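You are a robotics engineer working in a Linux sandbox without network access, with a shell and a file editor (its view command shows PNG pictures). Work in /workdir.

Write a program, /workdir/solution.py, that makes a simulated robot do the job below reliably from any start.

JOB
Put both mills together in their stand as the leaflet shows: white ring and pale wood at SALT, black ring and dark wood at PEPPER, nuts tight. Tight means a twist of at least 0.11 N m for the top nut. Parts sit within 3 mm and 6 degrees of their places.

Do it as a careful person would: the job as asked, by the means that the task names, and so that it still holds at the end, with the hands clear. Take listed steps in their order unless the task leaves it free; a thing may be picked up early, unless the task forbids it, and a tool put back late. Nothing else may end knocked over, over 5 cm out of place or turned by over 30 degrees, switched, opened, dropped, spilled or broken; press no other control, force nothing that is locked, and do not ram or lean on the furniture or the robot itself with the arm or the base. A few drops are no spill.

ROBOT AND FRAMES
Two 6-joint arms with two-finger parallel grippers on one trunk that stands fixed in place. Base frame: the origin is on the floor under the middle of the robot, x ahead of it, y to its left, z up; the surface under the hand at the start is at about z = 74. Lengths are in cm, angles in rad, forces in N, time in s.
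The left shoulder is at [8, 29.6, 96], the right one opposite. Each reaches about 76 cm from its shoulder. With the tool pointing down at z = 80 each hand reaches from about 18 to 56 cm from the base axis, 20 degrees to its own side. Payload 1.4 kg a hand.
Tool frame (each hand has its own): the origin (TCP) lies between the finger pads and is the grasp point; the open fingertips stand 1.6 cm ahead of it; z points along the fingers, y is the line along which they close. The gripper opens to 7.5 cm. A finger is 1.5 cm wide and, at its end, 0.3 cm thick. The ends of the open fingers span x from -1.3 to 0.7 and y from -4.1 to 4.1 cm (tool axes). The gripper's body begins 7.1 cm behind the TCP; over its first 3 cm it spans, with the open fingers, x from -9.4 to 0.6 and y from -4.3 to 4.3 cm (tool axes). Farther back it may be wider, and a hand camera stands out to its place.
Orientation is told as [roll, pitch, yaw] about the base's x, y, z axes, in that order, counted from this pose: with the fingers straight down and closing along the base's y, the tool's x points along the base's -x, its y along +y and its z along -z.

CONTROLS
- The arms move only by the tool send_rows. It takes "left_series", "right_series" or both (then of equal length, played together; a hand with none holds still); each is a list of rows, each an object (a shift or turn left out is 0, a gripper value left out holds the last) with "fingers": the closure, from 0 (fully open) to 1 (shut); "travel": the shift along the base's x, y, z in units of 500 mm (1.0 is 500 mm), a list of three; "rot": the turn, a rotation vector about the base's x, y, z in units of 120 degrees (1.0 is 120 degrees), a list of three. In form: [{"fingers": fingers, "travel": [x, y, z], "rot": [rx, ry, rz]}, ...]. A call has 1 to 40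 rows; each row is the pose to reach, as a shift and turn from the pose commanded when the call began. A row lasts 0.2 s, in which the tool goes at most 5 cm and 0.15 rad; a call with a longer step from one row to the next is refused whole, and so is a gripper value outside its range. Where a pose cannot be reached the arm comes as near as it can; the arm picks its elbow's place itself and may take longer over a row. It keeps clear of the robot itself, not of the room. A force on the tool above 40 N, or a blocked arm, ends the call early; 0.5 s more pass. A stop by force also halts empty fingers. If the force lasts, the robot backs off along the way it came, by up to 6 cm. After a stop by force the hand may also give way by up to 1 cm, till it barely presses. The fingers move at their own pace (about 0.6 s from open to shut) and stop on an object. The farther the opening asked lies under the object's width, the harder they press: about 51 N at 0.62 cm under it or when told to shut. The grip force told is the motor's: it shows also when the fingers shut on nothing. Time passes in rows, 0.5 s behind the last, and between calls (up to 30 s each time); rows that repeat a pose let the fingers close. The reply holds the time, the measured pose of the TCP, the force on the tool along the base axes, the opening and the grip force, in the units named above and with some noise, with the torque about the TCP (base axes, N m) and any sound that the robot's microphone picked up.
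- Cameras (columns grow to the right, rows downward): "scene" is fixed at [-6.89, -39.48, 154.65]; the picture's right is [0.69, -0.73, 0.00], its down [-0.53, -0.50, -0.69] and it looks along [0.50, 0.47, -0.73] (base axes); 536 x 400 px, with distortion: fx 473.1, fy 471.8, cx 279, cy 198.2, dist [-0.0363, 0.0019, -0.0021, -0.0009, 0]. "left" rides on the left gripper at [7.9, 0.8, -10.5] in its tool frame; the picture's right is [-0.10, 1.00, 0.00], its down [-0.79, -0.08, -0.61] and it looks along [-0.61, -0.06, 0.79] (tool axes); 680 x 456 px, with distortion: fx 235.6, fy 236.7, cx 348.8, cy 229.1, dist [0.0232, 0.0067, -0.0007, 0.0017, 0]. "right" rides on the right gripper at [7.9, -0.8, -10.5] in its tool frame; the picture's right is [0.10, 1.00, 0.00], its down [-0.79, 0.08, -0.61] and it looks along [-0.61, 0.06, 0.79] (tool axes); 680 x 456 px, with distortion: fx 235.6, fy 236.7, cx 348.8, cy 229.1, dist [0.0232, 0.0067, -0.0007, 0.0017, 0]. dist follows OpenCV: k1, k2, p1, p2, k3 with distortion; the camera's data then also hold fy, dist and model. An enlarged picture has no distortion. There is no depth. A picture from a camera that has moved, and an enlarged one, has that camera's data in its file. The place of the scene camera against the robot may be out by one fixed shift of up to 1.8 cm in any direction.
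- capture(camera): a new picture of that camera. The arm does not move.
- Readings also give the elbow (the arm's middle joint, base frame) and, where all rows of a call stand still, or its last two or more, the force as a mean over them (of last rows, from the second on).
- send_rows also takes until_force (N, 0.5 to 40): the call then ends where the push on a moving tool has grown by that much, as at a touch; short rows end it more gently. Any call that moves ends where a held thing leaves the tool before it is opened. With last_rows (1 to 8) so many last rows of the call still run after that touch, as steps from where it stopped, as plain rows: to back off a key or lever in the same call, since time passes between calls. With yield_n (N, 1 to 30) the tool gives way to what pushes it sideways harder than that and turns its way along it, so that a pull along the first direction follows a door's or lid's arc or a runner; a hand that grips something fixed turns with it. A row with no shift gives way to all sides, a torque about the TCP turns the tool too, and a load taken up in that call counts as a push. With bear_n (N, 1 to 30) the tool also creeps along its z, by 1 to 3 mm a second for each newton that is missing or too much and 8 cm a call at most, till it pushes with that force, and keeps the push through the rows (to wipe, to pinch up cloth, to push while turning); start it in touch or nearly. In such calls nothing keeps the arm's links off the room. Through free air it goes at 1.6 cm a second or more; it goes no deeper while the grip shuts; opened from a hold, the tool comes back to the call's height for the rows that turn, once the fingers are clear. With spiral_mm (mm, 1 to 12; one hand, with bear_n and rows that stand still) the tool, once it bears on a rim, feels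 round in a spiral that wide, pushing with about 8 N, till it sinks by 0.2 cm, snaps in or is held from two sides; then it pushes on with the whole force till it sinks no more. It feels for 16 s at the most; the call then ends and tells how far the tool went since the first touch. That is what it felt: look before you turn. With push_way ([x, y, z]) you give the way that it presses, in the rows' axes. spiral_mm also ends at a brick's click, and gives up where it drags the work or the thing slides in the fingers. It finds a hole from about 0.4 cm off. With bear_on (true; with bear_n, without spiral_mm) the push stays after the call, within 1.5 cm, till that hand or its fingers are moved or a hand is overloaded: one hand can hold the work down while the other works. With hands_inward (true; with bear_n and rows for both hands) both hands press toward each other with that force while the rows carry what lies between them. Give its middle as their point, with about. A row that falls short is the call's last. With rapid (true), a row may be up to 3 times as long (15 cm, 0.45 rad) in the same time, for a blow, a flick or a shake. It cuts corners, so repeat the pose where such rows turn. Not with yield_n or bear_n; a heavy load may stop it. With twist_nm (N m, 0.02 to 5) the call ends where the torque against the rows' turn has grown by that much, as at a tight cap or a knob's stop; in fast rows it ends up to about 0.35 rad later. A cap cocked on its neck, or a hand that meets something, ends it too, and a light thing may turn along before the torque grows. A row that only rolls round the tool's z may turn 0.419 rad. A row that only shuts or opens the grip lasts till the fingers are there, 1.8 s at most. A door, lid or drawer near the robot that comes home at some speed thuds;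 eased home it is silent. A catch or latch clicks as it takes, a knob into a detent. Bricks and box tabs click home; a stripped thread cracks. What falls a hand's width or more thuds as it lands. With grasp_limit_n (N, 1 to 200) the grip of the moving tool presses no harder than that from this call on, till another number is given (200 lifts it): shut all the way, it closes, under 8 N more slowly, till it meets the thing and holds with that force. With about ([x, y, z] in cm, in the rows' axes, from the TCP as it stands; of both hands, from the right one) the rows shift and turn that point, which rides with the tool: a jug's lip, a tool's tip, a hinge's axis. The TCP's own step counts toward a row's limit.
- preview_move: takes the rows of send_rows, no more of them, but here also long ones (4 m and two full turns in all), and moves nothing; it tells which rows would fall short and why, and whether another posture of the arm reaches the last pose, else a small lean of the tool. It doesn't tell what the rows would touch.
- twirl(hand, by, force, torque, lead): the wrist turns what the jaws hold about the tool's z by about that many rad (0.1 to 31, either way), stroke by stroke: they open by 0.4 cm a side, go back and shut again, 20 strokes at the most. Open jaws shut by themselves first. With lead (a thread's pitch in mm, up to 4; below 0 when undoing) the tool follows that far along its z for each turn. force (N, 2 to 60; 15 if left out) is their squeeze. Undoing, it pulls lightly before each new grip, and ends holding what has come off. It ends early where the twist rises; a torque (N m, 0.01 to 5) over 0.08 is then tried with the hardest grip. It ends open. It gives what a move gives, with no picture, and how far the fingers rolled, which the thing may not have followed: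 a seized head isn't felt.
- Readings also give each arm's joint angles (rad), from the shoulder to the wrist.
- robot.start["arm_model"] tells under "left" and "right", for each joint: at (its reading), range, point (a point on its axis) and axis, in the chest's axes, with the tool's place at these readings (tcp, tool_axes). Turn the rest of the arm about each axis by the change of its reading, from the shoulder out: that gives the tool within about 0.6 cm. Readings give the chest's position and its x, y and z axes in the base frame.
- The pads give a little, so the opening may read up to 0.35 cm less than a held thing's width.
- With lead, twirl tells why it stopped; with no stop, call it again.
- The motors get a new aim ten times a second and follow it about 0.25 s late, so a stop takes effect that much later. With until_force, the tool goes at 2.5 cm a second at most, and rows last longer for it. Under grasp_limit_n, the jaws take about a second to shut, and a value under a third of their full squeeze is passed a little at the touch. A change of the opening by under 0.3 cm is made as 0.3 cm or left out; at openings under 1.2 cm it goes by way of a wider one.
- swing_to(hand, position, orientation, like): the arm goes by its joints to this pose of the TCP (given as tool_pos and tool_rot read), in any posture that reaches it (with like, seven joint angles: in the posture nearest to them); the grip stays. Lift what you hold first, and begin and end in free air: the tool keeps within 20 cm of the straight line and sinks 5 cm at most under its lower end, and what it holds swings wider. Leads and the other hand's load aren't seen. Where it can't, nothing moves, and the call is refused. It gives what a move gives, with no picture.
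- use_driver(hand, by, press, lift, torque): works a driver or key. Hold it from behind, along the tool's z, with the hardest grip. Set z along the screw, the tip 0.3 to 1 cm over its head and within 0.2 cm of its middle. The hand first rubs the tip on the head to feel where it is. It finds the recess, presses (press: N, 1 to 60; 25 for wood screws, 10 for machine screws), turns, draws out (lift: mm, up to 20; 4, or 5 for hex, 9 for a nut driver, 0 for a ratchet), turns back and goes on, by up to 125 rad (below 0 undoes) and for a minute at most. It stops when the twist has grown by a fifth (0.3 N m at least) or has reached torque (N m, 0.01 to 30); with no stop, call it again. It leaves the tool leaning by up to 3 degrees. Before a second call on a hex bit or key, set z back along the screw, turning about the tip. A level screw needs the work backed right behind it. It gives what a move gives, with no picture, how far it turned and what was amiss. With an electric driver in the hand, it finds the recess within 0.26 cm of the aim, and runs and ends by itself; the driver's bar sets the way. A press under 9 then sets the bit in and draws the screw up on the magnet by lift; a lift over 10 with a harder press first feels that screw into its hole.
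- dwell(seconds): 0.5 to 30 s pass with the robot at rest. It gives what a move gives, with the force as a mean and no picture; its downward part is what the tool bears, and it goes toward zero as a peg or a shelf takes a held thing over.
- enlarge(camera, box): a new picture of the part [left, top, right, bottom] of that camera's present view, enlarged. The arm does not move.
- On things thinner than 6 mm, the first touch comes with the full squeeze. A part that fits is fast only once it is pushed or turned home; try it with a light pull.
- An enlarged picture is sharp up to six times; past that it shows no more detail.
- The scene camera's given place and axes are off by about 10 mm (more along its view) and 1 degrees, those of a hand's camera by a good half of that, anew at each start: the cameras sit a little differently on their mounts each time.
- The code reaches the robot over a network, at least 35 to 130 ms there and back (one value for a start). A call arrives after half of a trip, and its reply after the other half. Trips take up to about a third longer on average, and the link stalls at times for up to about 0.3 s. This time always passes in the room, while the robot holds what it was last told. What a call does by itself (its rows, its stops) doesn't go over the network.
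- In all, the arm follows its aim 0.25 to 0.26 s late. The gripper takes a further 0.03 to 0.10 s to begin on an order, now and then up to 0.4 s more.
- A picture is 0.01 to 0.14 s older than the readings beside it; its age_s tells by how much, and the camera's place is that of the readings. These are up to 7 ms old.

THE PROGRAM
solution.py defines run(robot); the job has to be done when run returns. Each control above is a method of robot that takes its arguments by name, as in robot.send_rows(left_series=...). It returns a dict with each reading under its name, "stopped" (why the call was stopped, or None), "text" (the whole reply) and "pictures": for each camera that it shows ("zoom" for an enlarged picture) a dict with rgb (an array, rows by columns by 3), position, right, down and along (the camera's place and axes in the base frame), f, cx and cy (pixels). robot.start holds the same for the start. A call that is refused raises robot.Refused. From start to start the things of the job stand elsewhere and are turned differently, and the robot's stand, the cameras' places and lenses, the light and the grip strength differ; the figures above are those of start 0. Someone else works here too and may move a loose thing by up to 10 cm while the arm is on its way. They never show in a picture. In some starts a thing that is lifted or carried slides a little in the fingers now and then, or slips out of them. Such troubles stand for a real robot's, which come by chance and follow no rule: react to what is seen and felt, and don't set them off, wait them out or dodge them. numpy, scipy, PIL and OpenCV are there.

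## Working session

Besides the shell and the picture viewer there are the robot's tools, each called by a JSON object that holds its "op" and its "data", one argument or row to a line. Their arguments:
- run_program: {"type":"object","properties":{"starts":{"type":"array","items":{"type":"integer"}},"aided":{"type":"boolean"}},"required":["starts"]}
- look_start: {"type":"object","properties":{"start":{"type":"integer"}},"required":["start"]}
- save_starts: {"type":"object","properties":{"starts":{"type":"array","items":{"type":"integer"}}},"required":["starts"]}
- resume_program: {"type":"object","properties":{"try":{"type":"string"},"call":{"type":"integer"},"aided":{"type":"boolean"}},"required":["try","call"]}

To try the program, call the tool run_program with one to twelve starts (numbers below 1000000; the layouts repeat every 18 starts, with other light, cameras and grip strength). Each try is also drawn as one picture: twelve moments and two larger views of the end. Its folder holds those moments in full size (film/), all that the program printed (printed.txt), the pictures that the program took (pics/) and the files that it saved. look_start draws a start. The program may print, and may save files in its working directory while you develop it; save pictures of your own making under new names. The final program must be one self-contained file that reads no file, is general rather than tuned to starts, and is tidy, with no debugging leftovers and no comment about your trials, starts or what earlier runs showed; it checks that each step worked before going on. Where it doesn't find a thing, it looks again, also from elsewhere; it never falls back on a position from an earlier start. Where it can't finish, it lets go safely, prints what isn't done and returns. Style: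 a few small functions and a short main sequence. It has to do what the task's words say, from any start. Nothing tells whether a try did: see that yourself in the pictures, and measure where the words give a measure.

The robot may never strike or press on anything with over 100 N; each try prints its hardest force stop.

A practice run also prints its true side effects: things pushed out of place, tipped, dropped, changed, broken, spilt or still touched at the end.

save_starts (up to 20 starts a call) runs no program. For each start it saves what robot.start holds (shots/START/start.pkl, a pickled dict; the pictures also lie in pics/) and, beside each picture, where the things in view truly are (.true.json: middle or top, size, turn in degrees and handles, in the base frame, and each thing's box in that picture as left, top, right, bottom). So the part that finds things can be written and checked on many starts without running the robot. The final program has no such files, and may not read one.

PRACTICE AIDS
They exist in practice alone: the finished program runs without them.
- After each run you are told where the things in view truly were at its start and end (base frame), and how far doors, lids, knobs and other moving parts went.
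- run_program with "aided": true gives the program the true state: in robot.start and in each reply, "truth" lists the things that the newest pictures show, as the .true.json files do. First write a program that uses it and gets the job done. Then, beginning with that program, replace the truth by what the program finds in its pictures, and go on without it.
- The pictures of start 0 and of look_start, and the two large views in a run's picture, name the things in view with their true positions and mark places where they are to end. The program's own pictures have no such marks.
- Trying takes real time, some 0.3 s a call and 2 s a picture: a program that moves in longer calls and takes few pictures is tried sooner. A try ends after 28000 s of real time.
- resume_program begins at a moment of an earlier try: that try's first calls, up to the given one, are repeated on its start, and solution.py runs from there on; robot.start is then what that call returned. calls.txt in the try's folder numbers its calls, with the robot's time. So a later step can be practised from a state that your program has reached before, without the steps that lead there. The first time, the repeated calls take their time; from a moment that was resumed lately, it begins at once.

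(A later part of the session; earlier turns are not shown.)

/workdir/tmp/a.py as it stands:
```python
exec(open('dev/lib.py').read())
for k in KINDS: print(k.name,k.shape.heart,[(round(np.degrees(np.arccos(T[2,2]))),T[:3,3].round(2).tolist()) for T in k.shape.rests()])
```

```bash
cd /workdir; ls; ls src dev tmp runs; wc -l src/*.py; cat build.sh
```

```text
__pycache__
build.sh
dev
mk.sh
mont.py
pics
runs
shots
solution.py
src
start0
tmp
dev:
an1.py
an2.py
an3.py
an4.py
an5.py
an8.py
an9.py
e1.py
e10.py
e11.py
e12.py
e2.py
e3.py
e4.py
e5.py
e6.py
e7.py
e8.py
e9.py
fake.py
hooks.py
hooks2.py
kin.py
lib.py
plot.py
t_cal.py
t_cal2.py
t_cal3.py
t_f.py
t_fit.py
t_stand.py
t_stand2.py
t_survey.py
t_v.py
xlib.py

runs:
002_start0
003_start0
004_start0
005_start0
005_start3
005_start5
005_start8
006_start0
007_start0
007_start7
008_start0
008_start1
008_start10
008_start11
008_start2
008_start3
008_start4
008_start5
008_start6
008_start7
008_start8
008_start9
009_start0
009_start2
009_start5
009_start8
010_start0
010_start2
010_start5
010_start8
011_start0
011_start2
011_start5
012_start1
012_start3
013_start1
014_start0
014_start2
014_start5
014_start8
015_start5

src:
10_geom.py
20_arm.py
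25_shapes.py
30_vision.py
40_calib.py
50_plan.py
60_parts.py
70_bench.py
74_survey.py

tmp:
80_job_old.py
a.png
a.py
a.txt
b.png
b.txt
f1.txt
fake
fit0.txt
fit3.txt
fit5.txt
fit8.txt
fit_barrel.png
fit_head.png
fit_nut.png
fit_ring.png
fit_spindle.png
mkstate.py
o.png
src_ctx2
src_ctx3
state5.py
  125 src/10_geom.py
  201 src/20_arm.py
  177 src/25_shapes.py
  208 src/30_vision.py
   84 src/40_calib.py
  127 src/50_plan.py
   76 src/60_parts.py
  105 src/70_bench.py
  168 src/74_survey.py
 1271 total
#!/bin/bash
# ./build.sh            -> final solution ; ./build.sh dev/a.py dev/b.py -> dev build with extras appended
cd /workdir; cat src/*.py "$@" > solution.py; python3 -m py_compile solution.py && wc -l solution.py
```

```bash
cd /workdir; cat src/00* 2>/dev/null; cat src/10_geom.py src/20_arm.py
```

```text
import cv2
import numpy as np
from scipy.linalg import block_diag
from scipy.optimize import least_squares
from scipy.spatial import ConvexHull, HalfspaceIntersection
from scipy.spatial.transform import Rotation

# Lengths are in cm and angles in rad. A pose is a 4 x 4 matrix; most helpers also take stacks of them.

TABLE = 74.0
UP = np.array([0.0, 0.0, 1.0])
rad = np.radians
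inv = np.linalg.inv
norm = np.linalg.norm


def shift(x=0.0, y=0.0, z=0.0):
    xyz = np.stack(np.broadcast_arrays(x, y, z), -1)
    T = np.tile(np.eye(4), xyz.shape[:-1] + (1, 1))
    T[..., :3, 3] = xyz
    return T


def spin(axis, angle):
    """A turn about the x (0), y (1) or z (2) axis."""
    i, j = (axis + 1) % 3, (axis + 2) % 3
    T = np.tile(np.eye(4), np.shape(angle) + (1, 1))
    T[..., i, i] = T[..., j, j] = np.cos(angle)
    T[..., j, i] = np.sin(angle)
    T[..., i, j] = -np.sin(angle)
    return T


def from_twist(v):
    """The pose of a shift v[:3] and a rotation vector v[3:]."""
    v = np.asarray(v, float)
    T = shift(v[..., 0], v[..., 1], v[..., 2])
    T[..., :3, :3] = Rotation.from_rotvec(v[..., 3:].reshape(-1, 3)).as_matrix().reshape(v.shape[:-1] + (3, 3))
    return T


def to_twist(T):
    turn = Rotation.from_matrix(T[..., :3, :3].reshape(-1, 3, 3)).as_rotvec()
    return np.concatenate([T[..., :3, 3], turn.reshape(T.shape[:-2] + (3,))], -1)


def carry(T, points):
    """Points given in the frame T, in T's parent frame."""
    return points @ np.swapaxes(T[..., :3, :3], -1, -2) + T[..., None, :3, 3]


def adjoint(T):
    """Maps a small twist in the frame T to the same motion in T's parent frame."""
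    R, p = T[:3, :3], T[:3, 3]
    return np.block([[R, np.cross(p, R.T).T], [np.zeros((3, 3)), R]])


def jacobian(function, x, step=1e-4):
    here = function(x)
    return np.stack([(function(x + step * d) - here) / step for d in np.eye(len(x))], -1)


def unit(v):
    return v / (norm(v, axis=-1, keepdims=True) + 1e-12)


def grid(*axes):
    return np.stack(np.meshgrid(*axes, indexing="ij"), -1).reshape(-1, len(axes))


def wrap(angle, period=2 * np.pi):
    return (angle + period / 2) % period - period / 2


def upright(foot, yaw):
    return shift(*np.moveaxis(np.asarray(foot, float), -1, 0)) @ spin(2, yaw)


def yaw_of(T):
    return np.arctan2(T[..., 1, 0], T[..., 0, 0])


FINGERS_DOWN = spin(1, np.pi)


def hand_pose(position, heading, tilt):
    """The tool with level jaws, its fingers raised by tilt from straight down towards heading."""
    return upright(position, heading) @ spin(1, -tilt) @ FINGERS_DOWN


# ---------------------------------------------------------------- kinematics

SHOULDERS = {"left": np.array([6.0, 30.0, 96.0]), "right": np.array([6.0, -30.0, 96.0])}
UPPER_ARM, FOREARM, WRIST, ELBOW_BEND = 26.40, 25.22, 7.39, 0.2402
FLANGE_TO_TOOL = FINGERS_DOWN @ shift(4.39, 0, 16.64)
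JOINT_AXES = (2, 1, 1, 1, 0, 2)
LINKS = (shift(), shift(2), shift(z=UPPER_ARM) @ spin(1, -ELBOW_BEND),
         shift(z=FOREARM) @ spin(1, ELBOW_BEND - np.pi), shift(z=-WRIST), shift())
JOINT_LOW = np.array([-2.5, -1.536, 0.035, -1.536, -1.536, -2.059])
JOINT_HIGH = np.array([2.5, 2.059, 3.054, 1.536, 1.536, 2.059])


def joint_frames(side, q, links=LINKS):
    """The frames of the six joints and, last, of the tool."""
    frames = [shift(*SHOULDERS[side])]
    for j, axis in enumerate(JOINT_AXES):
        frames.append(frames[-1] @ links[j] @ spin(axis, q[..., j]))
    return frames[1:] + [frames[-1] @ FLANGE_TO_TOOL]


def joint_angles(side, T):
    """Joint angles for tool poses, and how much of the arm's stretch is left (negative: out of reach)."""
    flange = T @ inv(FLANGE_TO_TOOL)
    x, y, z = np.moveaxis(flange[..., :3, 3] - SHOULDERS[side], -1, 0)
    heading = np.arctan2(y, x)
    M = spin(2, -heading) @ flange
    pitch = np.arctan2(M[..., 0, 2], M[..., 2, 2])
    sway = np.arcsin(np.clip(-M[..., 1, 2], -1, 1))
    roll = np.arctan2(M[..., 1, 0], M[..., 1, 1])
    out, up = np.hypot(x, y) - 2 + WRIST * np.sin(pitch), z + WRIST * np.cos(pitch)
    span = np.hypot(out, up)
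    elbow = np.arccos(np.clip((span ** 2 - UPPER_ARM ** 2 - FOREARM ** 2) / (2 * UPPER_ARM * FOREARM), -1, 1))
    lift = np.arctan2(out, up) - np.arctan2(FOREARM * np.sin(elbow), UPPER_ARM + FOREARM * np.cos(elbow))
    wrist = np.pi + pitch - lift - elbow - ELBOW_BEND
    return np.stack([heading, lift, elbow + ELBOW_BEND, wrist, sway, roll], -1), UPPER_ARM + FOREARM - span


# ---------------------------------------------------------------- arms

# The readings' errors: shift and turn of the arm's foot, six joint offsets, sag of four joints, and a shift
# and turn of the tool on its flange. ERROR_MEAN and ERROR_SPREAD are what is assumed before measuring.
ERROR_MEAN = np.r_[np.zeros(12), -0.007, 0, -0.004, -0.007, np.zeros(6)]
ERROR_SPREAD = np.r_[1.2, 1.2, 0.8, 0.012, 0.015, 0.003, 0.008, 0.008, 0.008, 0.05, 0.05, 0.06,
                     [0.004] * 4, [0.05] * 3, [0.005] * 3]
SHOULDER_PLAY = 0.0022
DEAD_ZONE = np.array([0.0035, 0.008, 0.0075, 0.005, 0.005, 0.005])
DEAD_ZONE_PER_CM = np.array([0, 0.00036, 0, 0, 0, 0])
FULL_OPENING = 7.5


def true_pose(side, reading, errors, slack=0.0):
    """Where the tool is when the motors tell the pose reading; slack (-1 to 1) is the first joint's play."""
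    q = joint_angles(side, reading)[0]
    frames = joint_frames(side, q)
    weight = (frames[5] @ shift(z=-8))[..., :3, 3]
    levers = np.stack([np.cross(frames[j][..., :3, JOINT_AXES[j]], weight - frames[j][..., :3, 3])[..., 2] / length
                       for j, length in ((1, 50), (2, 30), (3, 10), (4, 10))], -1)
    q = q + errors[6:12]
    q[..., 1:5] += errors[12:16] * levers
    q[..., 0] -= SHOULDER_PLAY * slack
    return joint_frames(side, q, (from_twist(errors[:6]),) + LINKS[1:])[-1] @ from_twist(errors[16:])


def displaced(T, step):
    """T moved by step[:3] and turned about its own origin by step[3:], both in base axes."""
    moved = from_twist(step)
    moved[..., :3, :3] = moved[..., :3, :3] @ T[..., :3, :3]
    moved[..., :3, 3] += T[..., :3, 3]
    return moved


def displacement(start, end):
    step = to_twist(end @ inv(start))
    step[..., :3] = end[..., :3, 3] - start[..., :3, 3]
    return step


def straight(start, end, step=1.0, turn=0.06):
    """Poses along the straight way from start (left out) to end."""
    way = displacement(start, end)
    count = int(max(norm(way[:3]) / step, norm(way[3:]) / turn)) + 1
    return displaced(start, np.linspace(0, 1, count + 1)[1:, None] * way)


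def lead(side, q, trend):
    """How far the aim of the joints has to run ahead of them for friction to let them follow the trend."""
    reach = norm(joint_frames(side, q)[-1][..., :2, 3] - SHOULDERS[side][:2], axis=-1)
    dead_zone = DEAD_ZONE + np.maximum(reach - 33, 0)[..., None] * DEAD_ZONE_PER_CM
    return dead_zone * np.tanh(trend / 0.003)


class Link:
    """The robot, with its newest readings."""

    def __init__(self, robot):
        self.robot, self.now = robot, dict(robot.start)
        self.arms = [Arm(self, side) for side in SHOULDERS]

    def call(self, control, **arguments):
        reply = getattr(self.robot, control)(**arguments)
        self.now.update(reply)
        return reply


class Arm:
    """One arm with its camera. Poses are true poses, as far as the calibration knows them."""

    def __init__(self, link, side):
        self.link, self.side = link, side
        self.errors, self.slack, self.ahead = ERROR_MEAN.copy(), 0.0, np.zeros(6)
        self.lens = link.now["pictures"][side]
        self.given_mount = inv(self.reading) @ camera_pose(self.lens)
        self.mount = self.given_mount.copy()
        self.table_tint, self.held, self.hold, self.in_hand = None, None, None, None

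    @property
    def other(self):
        return self.link.arms[self is self.link.arms[0]]

    def read(self, name):
        return self.link.now[f"{self.side}_{name}"]

    @property
    def reading(self):
        T = shift(*self.read("tool_pos"))
        T[:3, :3] = Rotation.from_euler("xyz", self.read("tool_rot")).as_matrix()
        return T @ FINGERS_DOWN

    @property
    def pose(self):
        return true_pose(self.side, self.reading, self.errors, self.slack)

    @property
    def width(self):
        return self.read("width")

    @property
    def joints(self):
        return joint_angles(self.side, self.reading)[0]

    def as_read(self, poses):
        """What the motors tell when the tool is at these poses."""
        reading = poses
        for _ in range(3):
            reading = displaced(reading, displacement(self.as_true(reading), poses))
        return reading

    def as_true(self, readings):
        return true_pose(self.side, readings, self.errors, self.slack)

    def joints_for(self, poses):
        return joint_angles(self.side, self.as_read(poses))[0]

    def pose_at(self, q):
        return self.as_true(joint_frames(self.side, q)[-1])

    def send(self, steps, fingers=None, **options):
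        """Plays rows (shift and turn from the present aim); tells why they were stopped, if they were."""
        rows = [dict(travel=(s[:3] / 50).tolist(), rot=(s[3:] / rad(120)).tolist()) for s in steps]
        if fingers is not None:
            rows = [dict(row, fingers=fingers) for row in rows]
        before = self.joints[0]
        reply = self.link.call("send_rows", **{self.side + "_series": rows}, **options)
        self.slack = float(np.clip(self.slack + (self.joints[0] - before) / SHOULDER_PLAY, -1, 1))
        return reply["stopped"] or ("out of reach" if "short by" in reply["text"] else None)

    def drive(self, path, touching=False, **options):
        """Takes the joints along the path, aiming ahead by what friction holds back. Unless the hand touches
        something, a part of the miss is put down to the load and allowed for from then on."""
        way = np.vstack([self.joints] * 3 + [path])
        aims = path + lead(self.side, path, way[3:] - way[:-3])
        corners = joint_frames(self.side, np.vstack([self.joints + self.ahead, aims]))[-1]
        poses = np.concatenate([corners[:1]] + [straight(a, b, 4.5, 0.14) for a, b in zip(corners, corners[1:])])
        for first in range(0, len(poses) - 1, 40):
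            stopped = self.send(displacement(poses[first], poses[first + 1:first + 41]), **options)
            if stopped:
                self.ahead = np.zeros(6)
                return stopped
        self.ahead = aims[-1] - self.joints - (0 if touching else 0.35) * (path[-1] - self.joints)
        return None

    def follow(self, poses, **options):
        return self.drive(self.joints_for(poses), **options)

    def move(self, goal, step=1.2, **options):
        return self.follow(straight(self.pose, goal, step), **options)

    @property
    def part_pose(self):
        return self.pose @ self.in_hand

    def holding(self, poses):
        """The tool's poses that have the held part at these poses."""
        return poses @ inv(self.in_hand)

    def relax(self):
        """Stops pushing on whatever the hand touches."""
        self.drive(self.joints[None], touching=True)

    def settle(self, goal, point, within, tries=10):
        """Corrects till the given point of the tool is within that distance, sideways, of its place at the goal.
        Every move misses a little; small misses are mended with the three big joints alone."""
        for _ in range(tries):
            off = displacement(self.pose @ shift(*point), goal @ shift(*point))
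            if norm(off[:2]) < within and abs(off[2]) < within + 0.15 and norm(off[3:]) < 0.018:
                return True
            q = self.joints
            if norm(off[3:]) > 0.014:
                change = self.joints_for(goal) - q
            else:
                slope = jacobian(lambda q: carry(self.pose_at(q), np.array([point]))[0], q)[:, :3]
                change = np.r_[np.linalg.solve(slope.T @ slope + 9 * np.eye(3), slope.T @ off[:3]), 0, 0, 0]
            change[0] += SHOULDER_PLAY * np.tanh(abs(change[0]) / 0.002) * (np.sign(change[0]) - self.slack)
            self.drive((q + change)[None])
        return False

    def open_to(self, width):
        self.send(np.zeros((2, 6)), fingers=float(np.clip(1 - width / FULL_OPENING, 0, 1)))

    def grip(self, force):
        self.send(np.zeros((3, 6)), fingers=1.0, grasp_limit_n=force)

    def enlarge(self, middle, share):
        """A picture without distortion of that share of the camera's view; middle runs from 0 to 1."""
        middle = np.clip(middle, share / 2, 1 - share / 2)
        box = np.r_[middle - share / 2, middle + share / 2] * np.tile(self.lens["rgb"].shape[1::-1], 2)
        reply = self.link.call("enlarge", camera=self.side, box=box.round(1).tolist())
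        return View(reply["pictures"]["zoom"], self.pose @ self.mount, self)

    def look(self, point, size):
        """A picture of a field size cm high round the point."""
        lens, (x, y, z) = self.lens, carry(inv(self.pose @ self.mount), np.array([point]))[0]
        ray = np.array([x, y]) / max(z, 1.0)
        ray *= 1 + lens["dist"][0] * (ray @ ray) + lens["dist"][1] * (ray @ ray) ** 2
        share = lens["f"] * size * norm([x, y, z]) / max(z, 1.0) ** 2 / len(lens["rgb"])
        return self.enlarge((lens["f"] * ray + [lens["cx"], lens["cy"]]) / lens["rgb"].shape[1::-1], np.clip(share, 1 / 6, 1))
```

```bash
cd /workdir; cat src/25_shapes.py src/30_vision.py
```

```text
# ---------------------------------------------------------------- shapes
# A shape tells its edges as seen from an eye in its own frame: points, their tangents and, where that is
# known, the direction in which the picture gets brighter.

def polyline(corners, spacing):
    """Points at about the spacing along a line through the corners, and their tangents."""
    corners = np.asarray(corners, float)
    steps = np.diff(corners, axis=0)
    length = np.r_[0, np.cumsum(norm(steps, axis=1))]
    count = max(1, int(length[-1] / spacing))
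    at = (np.arange(count) + 0.5) * length[-1] / count
    piece = np.searchsorted(length, at) - 1
    tangents = unit(steps)[piece]
    return corners[piece] + tangents * (at - length[piece])[:, None], tangents


def square(half, centre):
    return centre + half * np.array([[1, 1, 0], [-1, 1, 0], [-1, -1, 0], [1, -1, 0], [1, 1, 0]])


def joined(pieces):
    return tuple(np.concatenate(column) for column in zip(*pieces))


class StandShape:
    """The stand; its origin is the middle of its top, and SALT is at -x."""
    HALF, CORNER, SOCKET_HALF, PLATE, HEIGHT = (11.2, 5.2), 1.84, 1.266, 0.76, 2.0
    SOCKETS = np.array([[-5.8, 0.6, 0], [5.8, 0.6, 0]])
    middle, spacing = np.zeros(3), 0.25

    def edges(self, eye, spacing):
        angles = np.linspace(0, np.pi / 2, 9) + np.pi / 2 * np.arange(4)[:, None]
        centres = np.array([[1, 1], [-1, 1], [-1, -1], [1, -1]]) * np.subtract(self.HALF, self.CORNER)
        rim = (centres[:, None] + self.CORNER * np.dstack([np.cos(angles), np.sin(angles)])).reshape(-1, 2)
        points, tangents = polyline(np.c_[rim, np.zeros(len(rim))][np.r_[:len(rim), 0]], spacing)
        inward = np.cross(UP, tangents)
        pieces = [(points, tangents, inward)]
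        facing = ((points - eye) * inward).sum(1) > 0.2 * eye[2]
        pieces.append((points[facing] - self.PLATE * UP, tangents[facing], inward[facing]))
        for socket in self.SOCKETS:
            points, tangents = polyline(square(self.SOCKET_HALF, socket), spacing / 1.5)
            pieces.append((points, tangents, np.cross(tangents, UP)))
        return joined(pieces)


class Fingers:
    """The two fingers in the tool's frame: wedges whose flat inner faces are width apart."""
    FRONT, TIP, BASE = 0.62, 1.6, -6.3
    BACK = np.array([[-0.55, 1.55], [-2.1, -0.2], [-9.4, -5.3], [-9.4, -6.3]])
    THICKNESS = np.array([[0.275, 1.6], [0.735, -1.0], [2.4, -5.8]])
    middle, spacing = np.zeros(3), 0.05

    def __init__(self, width):
        self.half = width / 2

    def back(self, z):
        return np.interp(-z, -self.BACK[:, 1], self.BACK[:, 0])

    def thickness(self, z):
        return np.interp(-z, -self.THICKNESS[:, 1], self.THICKNESS[:, 0])

    def edges(self, eye, spacing):
        pieces = []
        for side in (-1, 1):
            outer = [[self.FRONT, side * (self.half + self.thickness(z)), z] for z in (1.3, -0.8)]
            inner = [[self.back(z), side * self.half, z] for z in (1.35, -0.1)]
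            tip = [[x, side * self.half, self.TIP] for x in (0.3, -0.4)]
            end = [[self.FRONT, side * (self.half + y), self.TIP] for y in (0.06, 0.22)]
            for line, brighter in ((outer, (0, side, 0)), (inner, (0, -side, 0)), (tip, UP), (end, UP)):
                points, tangents = polyline(line, spacing / (3 if line is end else 1))
                pieces.append((points, tangents, np.tile(brighter, (len(points), 1))))
        return joined(pieces)

    def hides(self, eye, points, margin):
        way = points[:, None] + unit(eye - points)[:, None] * np.r_[0:4:0.12, 4:30:0.4][:, None]
        x, y, z = np.moveaxis(way, -1, 0)
        finger = (abs(y) > self.half - margin) & (abs(y) < self.half + self.thickness(z) + margin)
        body = (abs(y) < 4.6) & (z < self.BASE)
        return ((finger | body) & (z < self.TIP + margin) & (z > -20)
                & (x < self.FRONT + margin) & (x > self.back(z) - margin)).any(1)


class Turned:
    """A body of revolution. Its profile runs (radius, height) from the foot up the outside to the top;
    creases are the numbers of the profile's corners that show as a line against the body itself."""
    spacing = 0.04

    def __init__(self, profile, creases=(), bore=0.0):
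        self.profile, self.creases, self.bore = np.array(profile, float), creases, bore
        self.radius, self.height = self.profile.max(0)
        self.middle = UP * self.height / 2
        heights = np.linspace(0, self.height, 100)
        self.heart = UP * np.average(heights, weights=np.interp(heights, *self.profile.T[::-1]) ** 2)

    def rests(self):
        """The poses in which it can rest on the table with its heart over the origin, upright first."""
        section = np.vstack([self.profile, self.profile * [-1, 1]]) - self.heart[1:]
        hull, poses = ConvexHull(section), []
        for ends, (outward, upward, offset) in zip(section[hull.simplices], hull.equations):
            along = ends @ [-upward, outward]
            if outward > -1e-6 and along.min() < -0.2 and along.max() > 0.2:
                poses.append(shift(z=TABLE - offset) @ spin(1, np.arctan2(abs(outward), -upward)) @ shift(*-self.heart))
        return sorted(poses, key=lambda T: -T[2, 2])

    def hides(self, eye, points, margin):
        rays = unit(eye - points)
        nearest = ((self.middle - points) * rays).sum(1, keepdims=True)
        steps = np.maximum(nearest + np.linspace(-1, 1, 90) * np.hypot(self.radius, self.height / 2), 0.05)
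        x, y, z = np.moveaxis(points[:, None] + rays[:, None] * steps[..., None], -1, 0)
        radius = np.interp(z, self.profile[:, 1], self.profile[:, 0])
        return ((z > -margin) & (z < self.height + margin) & (np.hypot(x, y) < radius + margin)).any(1)

    def edges(self, eye, spacing):
        corners = np.vstack([[0, 0], self.profile, [0, self.height]])
        normals = unit(np.diff(corners, axis=0))[:, ::-1] * [1, -1]
        distance, bearing = np.hypot(*eye[:2]), np.arctan2(eye[1], eye[0])

        def faces_eye(k, angles):
            return (normals[k, 0] * (distance * np.cos(angles - bearing) - corners[k, 0])
                    + normals[k, 1] * (eye[2] - corners[k, 1])) > 0

        def circle(radius, z):
            angles = np.linspace(0, 2 * np.pi, int(2 * np.pi * radius / spacing) + 4, endpoint=False)
            outward = np.c_[np.cos(angles), np.sin(angles), 0 * angles]
            return angles, radius * outward + z * UP, np.cross(UP, outward)

        pieces = []
        for k in range(1, len(corners) - 1):
            angles, points, tangents = circle(*corners[k])
            below, above = faces_eye(k - 1, angles), faces_eye(k, angles)
            keep = (below != above) | (below & above & (k - 1 in self.creases))
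            pieces.append((points[keep], tangents[keep]))
            if abs(normals[k, 0]) > 0.05:
                cosine = (corners[k, 0] - normals[k, 1] / normals[k, 0] * (eye[2] - corners[k, 1])) / distance
                for angle in bearing + np.array([-1, 1]) * np.arccos(cosine) if abs(cosine) < 1 else ():
                    ends = corners[k:k + 2, [0, 0, 1]] * [np.cos(angle), np.sin(angle), 1]
                    pieces.append(polyline(ends, spacing))
        if self.bore and eye[2] > self.height + 0.1 * distance:
            pieces.append(circle(self.bore, self.height)[1:])
        points, tangents = joined(pieces)
        keep = ~self.hides(eye, points, -0.02)
        return points[keep], tangents[keep], np.zeros((keep.sum(), 3))


class Spindle(Turned):
    """A turned rod, burr and flange on a square foot, which takes the place of the profile's first piece."""

    def __init__(self, profile, creases, half, chamfer):
        super().__init__(profile, creases)
        self.half, self.chamfer, self.flange = half, chamfer, self.profile[1, 1]

    def foot_edges(self, eye, spacing):
        corners = square(self.half, UP * self.chamfer)
        facing = (corners[:-1] + corners[1:])[:, :2] @ eye[:2] > 2 * self.half ** 2 + 0.3 * norm(eye[:2])
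        lines = [corners[k:k + 2] for k in range(4) if facing[k]]
        lines += [[corners[k], [*corners[k, :2], self.flange]] for k in range(4) if facing[k] != facing[k - 1]]
        points, tangents = joined([polyline(line, spacing) for line in lines or [corners]])
        keep = ~self.hides(eye, points, 0.0)
        return points[keep], tangents[keep], np.zeros((keep.sum(), 3))

    def edges(self, eye, spacing):
        turned = super().edges(eye, spacing)
        keep = turned[0][:, 2] > self.flange - 0.01
        return joined([[column[keep] for column in turned], self.foot_edges(eye, spacing)])


STAND = StandShape()
SPINDLE = Spindle([(1.0, 0.0), (1.0, 0.81), (1.75, 0.81), (1.75, 1.11), (1.25, 1.11), (1.25, 1.5), (0.6, 2.7),
                   (0.3, 2.7), (0.3, 15.02), (0.18, 15.2)], creases=(3,), half=1.205, chamfer=0.12)
RING = Turned([(1.77, 0.0), (1.9, 0.05), (1.9, 1.4), (1.75, 1.6)], creases=(3,), bore=1.31)
BARREL = Turned([(2.57, 0.0), (2.69, 0.22), (2.69, 2.03), (2.15, 4.95), (2.095, 5.7), (2.15, 6.32), (2.49, 8.78),
                 (2.44, 9.6), (2.29, 9.8)], bore=1.33)
HEAD = Turned([(0.935, 0.0), (1.11, 0.19), (1.11, 0.8), (2.1, 0.8), (2.57, 1.59), (2.595, 2.77), (2.415, 3.26),
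               (1.69, 4.26), (1.4, 4.4)], bore=0.335)
NUT = Turned([(0.535, 0.0), (1.077, 0.305), (1.077, 1.41), (0.8, 1.8)], creases=(3,))


# ---------------------------------------------------------------- fitting outlines to pictures

def camera_pose(picture):
    T = shift(*picture["position"])
    T[:3, :3] = Rotation.from_matrix(np.transpose([picture[k] for k in ("right", "down", "along")])).as_matrix()
    return T


def blur(image, sigma):
    return cv2.GaussianBlur(image, (0, 0), sigma)


def sample(image, pixels, outside=0.0):
    """The image at pixel positions (an array of rows x columns x 2), interpolated."""
    return cv2.remap(image, pixels.astype(np.float32), None, cv2.INTER_LINEAR, borderValue=(outside,) * 3)


def tints(rgb):
    """Colours in units of how much the table's own colour varies."""
    red, green, blue = np.moveaxis(np.log(rgb + 8), -1, 0)
    return np.stack([(green - red) / 0.04, (green - blue) / 0.09, green / 0.8], -1)


class View:
    """A picture, with the pose of its camera and the fingers of both hands as they then were."""

    def __init__(self, picture, pose, arm):
        self.rgb = np.asarray(picture["rgb"], np.float32)
        self.f, self.centre = picture["f"], np.array([picture["cx"], picture["cy"]])
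        self.pose, self.size, self.table_tint = pose, np.array(self.rgb.shape[1::-1]), arm.table_tint
        self.fingers = [(Fingers(hand.width), hand.pose) for hand in (arm, arm.other)]
        red, green, blue = np.moveaxis(self.rgb, -1, 0)
        self.features = blur(np.dstack([(red + green + blue) / 3, 1.5 * (red - green), 0.7 * (green - blue)]), 0.8)

    @property
    def eye(self):
        return self.pose[:3, 3]

    def project(self, points):
        local = carry(inv(self.pose), points)
        return self.centre + self.f * local[..., :2] / np.maximum(local[..., 2:], 0.1)

    def rays(self, pixels):
        local = np.concatenate([(pixels - self.centre) / self.f, np.ones(pixels.shape[:-1] + (1,))], -1)
        return local @ self.pose[:3, :3].T

    def at_height(self, pixels, z):
        rays = self.rays(pixels)
        return self.eye + rays * ((z - self.eye[2]) / np.minimum(rays[..., 2], -1e-3))[..., None]

    def shows(self, pixels, border=4):
        return np.all((pixels > border) & (pixels < self.size - 1 - border), -1)

    def covered(self):
        """1 where the picture shows something other than the table, else 0."""
        return (norm(tints(blur(self.rgb, 1.3)) - self.table_tint, axis=-1) > 1.2).astype(np.float32)

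    def edge_field(self, tolerance):
        """Direction of the edges within the tolerance (pixels) as cosine and sine of twice their angle."""
        smooth = blur(self.features, 0.5 + tolerance / 4)
        dy, dx = np.gradient(smooth, axis=(0, 1))
        xx, yy, xy = (blur((a * b).sum(-1), tolerance / 2) for a, b in ((dx, dx), (dy, dy), (dx, dy)))
        return np.dstack([xx - yy, 2 * xy]) / (xx + yy + (6 / (1 + tolerance / 2)) ** 2)[..., None]


class Trace:
    """The visible edges of a shape at the pose T in a view, and how they move with a small change of T."""

    def __init__(self, view, shape, T, hiders=()):
        eye = carry(inv(T), view.eye[None])[0]
        self.scale = view.f / max(carry(inv(view.pose) @ T, shape.middle[None])[0, 2], 1.0)
        points, tangents, brighter = shape.edges(eye, max(5 / self.scale, shape.spacing))
        world = carry(T, points)
        keep = view.shows(view.project(world))
        for hider, place in hiders:
            keep &= ~hider.hides(carry(inv(place), view.eye[None])[0], carry(inv(place), world), 0.12)
        self.visible = keep.mean() if len(keep) else 0.0
        points, tangents, brighter, world = points[keep], tangents[keep], brighter[keep], world[keep]
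        self.points, self.pixels = points, view.project(world)

        def flow(direction):
            return (view.project(world + 1e-3 * direction @ T[:3, :3].T) - self.pixels) * 1e3

        self.along = unit(flow(tangents))
        self.normals = self.along[:, ::-1] * [1, -1]
        self.polarity = np.sign(np.round((flow(brighter) * self.normals).sum(-1), 3))
        self.flows = np.stack([flow(a) for a in np.eye(3)] + [flow(np.cross(a, points)) for a in np.eye(3)], -1)
        self.slopes = np.einsum("nk,nkj->nj", self.normals, self.flows)

    def peaks(self, view, reach):
        """Edges across the trace within reach: their offsets in pixels and strengths from 0 to 1."""
        offsets = np.arange(-reach - 2, reach + 2.1)
        lines = self.pixels[:, None] + offsets[:, None] * self.normals[:, None]
        values = np.mean([sample(view.features, lines + k * self.along[:, None], np.nan) for k in (-1.5, 0, 1.5)], 0)
        change = np.nan_to_num(values[:, 2:] - values[:, :-2]) / 2
        power = norm(change, axis=-1)
        before, here, after = power[:, :-2], power[:, 1:-1], power[:, 2:]
        where = offsets[2:-2] + np.clip(0.5 * (before - after) / (before - 2 * here + after - 1e-6), -0.5, 0.5)
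        proper = (here >= before) & (here > after) & (change[:, 1:-1, 0] * self.polarity[:, None] >= 0)
        return where, proper * here ** 2 / (here ** 2 + 2.0 ** 2)


def seek(view, shape, T, cov, hiders):
    """Slides the shape's outline over the picture, and tries its two most uncertain other changes, as far as
    cov allows. Returns the pose that best meets edges, and how near that is in pixels."""
    trace = Trace(view, shape, T, hiders)
    if len(trace.pixels) < 12:
        return T, 0.0
    flow = trace.flows.mean(0)
    slide = flow @ cov @ flow.T + np.eye(2)
    gain = cov @ flow.T @ inv(slide)
    root = np.linalg.cholesky(cov - gain @ flow @ cov + 1e-12 * np.eye(6))
    _, sizes, modes = np.linalg.svd(trace.slopes @ root / np.sqrt(len(trace.pixels)), full_matrices=False)
    tolerance = float(np.clip(max(sizes[0] / 4, sizes[1] / 2, norm(sizes[2:])), 1.5, 9))
    stride = int(max(1, tolerance * 0.7))
    rx, ry = (np.clip(3.5 * np.sqrt(np.diag(slide)), 4, 220) // stride * stride).astype(int)
    field = np.pad(view.edge_field(tolerance), ((ry, ry), (rx, rx), (0, 0)))
    shifts = np.dstack(np.meshgrid(np.arange(-rx, rx + 1, stride), np.arange(-ry, ry + 1, stride)))
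    unlikely = np.einsum("abi,ij,abj->ab", shifts, inv(slide), shifts)
    points, normals = trace.points[::len(trace.points) // 80 + 1], trace.normals[::len(trace.points) // 80 + 1]
    directions = np.c_[normals[:, 0] ** 2 - normals[:, 1] ** 2, 2 * normals.prod(1)].astype(np.float32)
    counts = np.minimum(np.round(1.5 * sizes[:2] / tolerance - 0.3), (6, 3))
    best = (-np.inf, T)
    for amounts in grid(*(np.arange(-n, n + 1) * 3 / (n + 0.5) for n in counts)):
        change = root @ modes[:2].T @ amounts
        pixels = np.clip(view.project(carry(T @ from_twist(change), points)).round().astype(int), 0, view.size - 1)
        score = sum(field[v:v + 2 * ry + 1:stride, u:u + 2 * rx + 1:stride] @ direction
                    for (u, v), direction in zip(pixels, directions))
        score = score / len(points) - 0.004 * (unlikely + amounts @ amounts)
        if score.max() > best[0]:
            best = score.max(), T @ from_twist(change + gain @ shifts.reshape(-1, 2)[score.argmax()])
    return best[1], tolerance


class Fit:
    """The pose of a shape that lays its outline on the picture's edges, starting from the pose T whose
    uncertainty (shift and turn in its own axes) is cov. quality is the share of the outline that was met."""

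    def __init__(self, view, shape, T, cov, hiders=()):
        self.pose, self.cov, self.information, self.quality, self.visible = T, cov, np.zeros((6, 6)), 0.0, 0.0
        pose, tolerance = seek(view, shape, T, cov, hiders)
        for width in np.geomspace(max(1.5 * tolerance, 1.0), 0.8, 5):
            trace = Trace(view, shape, pose, hiders)
            if len(trace.pixels) < 12:
                return
            where, strength = trace.peaks(view, int(3 * width + 2))
            noise = max(width, 0.012 * trace.scale) ** 2 * max(1.0, len(where) / 60)
            before, step = to_twist(inv(T) @ pose), np.zeros(6)
            for _ in range(6):
                share = strength * np.exp(-0.5 * ((where - (trace.slopes @ step)[:, None]) / width) ** 2)
                share /= share.sum(1, keepdims=True) + 0.1
                information = (trace.slopes.T * share.sum(1)) @ trace.slopes / noise
                pull = trace.slopes.T @ (share * where).sum(1) / noise - inv(cov) @ before
                step = np.linalg.solve(information + inv(cov), pull)
            pose = pose @ from_twist(step)
        near = abs(where - (trace.slopes @ step)[:, None]) < max(1.2, 0.025 * trace.scale)
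        self.pose, self.information, self.cov = pose, information, inv(information + inv(cov))
        self.quality, self.visible = (strength * near).max(1).mean(), trace.visible


def spread(*deviations):
    return np.diag(np.square(np.hstack(deviations)))


def loose(pose, pivot, shifts, turns):
    """The uncertainty of a pose that may be shifted along the pivot's axes and turned about them."""
    lever = adjoint(inv(pose) @ pivot)
    return lever @ spread(shifts, turns) @ lever.T


class Guess:
    """Where a shape is thought to be. depth is how far off one picture may put it along the line of sight."""
    MET = 0.55

    def __init__(self, shape, pose, cov, depth=0.05):
        self.shape, self.pose, self.cov, self.depth, self.qualities = shape, pose, cov, depth, []

    @property
    def middle(self):
        return carry(self.pose, self.shape.middle[None])[0]

    @property
    def seen(self):
        return max(self.qualities) > self.MET


def measure(views, guesses, hiders):
    """Corrects the guesses so that they fit the views; hiders(view, guess) tells what may be in the way.
    The first view's camera is trusted. Each further one may be a little off, by the same for all guesses."""
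    size, cov = 6 * len(guesses), block_diag(*[guess.cov for guess in guesses])
    for view in views:
        anchor, doubt = shift(*guesses[0].middle), 0.01 if view is views[0] else 1.0
        cov = block_diag(cov[:size, :size], doubt ** 2 * spread([0.25] * 3, [0.005] * 3))
        for k, guess in enumerate(guesses):
            slope = np.c_[np.eye(size)[6 * k:6 * k + 6], adjoint(inv(guess.pose) @ anchor)]
            sight = np.r_[guess.depth * unit(guess.middle - view.eye) @ guess.pose[:3, :3], 0, 0, 0]
            prior = slope @ cov @ slope.T + np.outer(sight, sight) + spread([0.01] * 3, [0.001] * 3)
            fit = Fit(view, guess.shape, guess.pose, prior, hiders(view, guess))
            guess.qualities.append(fit.quality)
            if fit.quality > Guess.MET:
                gain = cov @ slope.T @ inv(prior)
                *changes, offset = from_twist((gain @ to_twist(inv(guess.pose) @ fit.pose)).reshape(-1, 6))
                cov = cov - gain @ (prior - fit.cov) @ gain.T
                view.pose = anchor @ inv(anchor @ offset) @ view.pose
                for other, change in zip(guesses, changes):
                    other.pose = other.pose @ change
```

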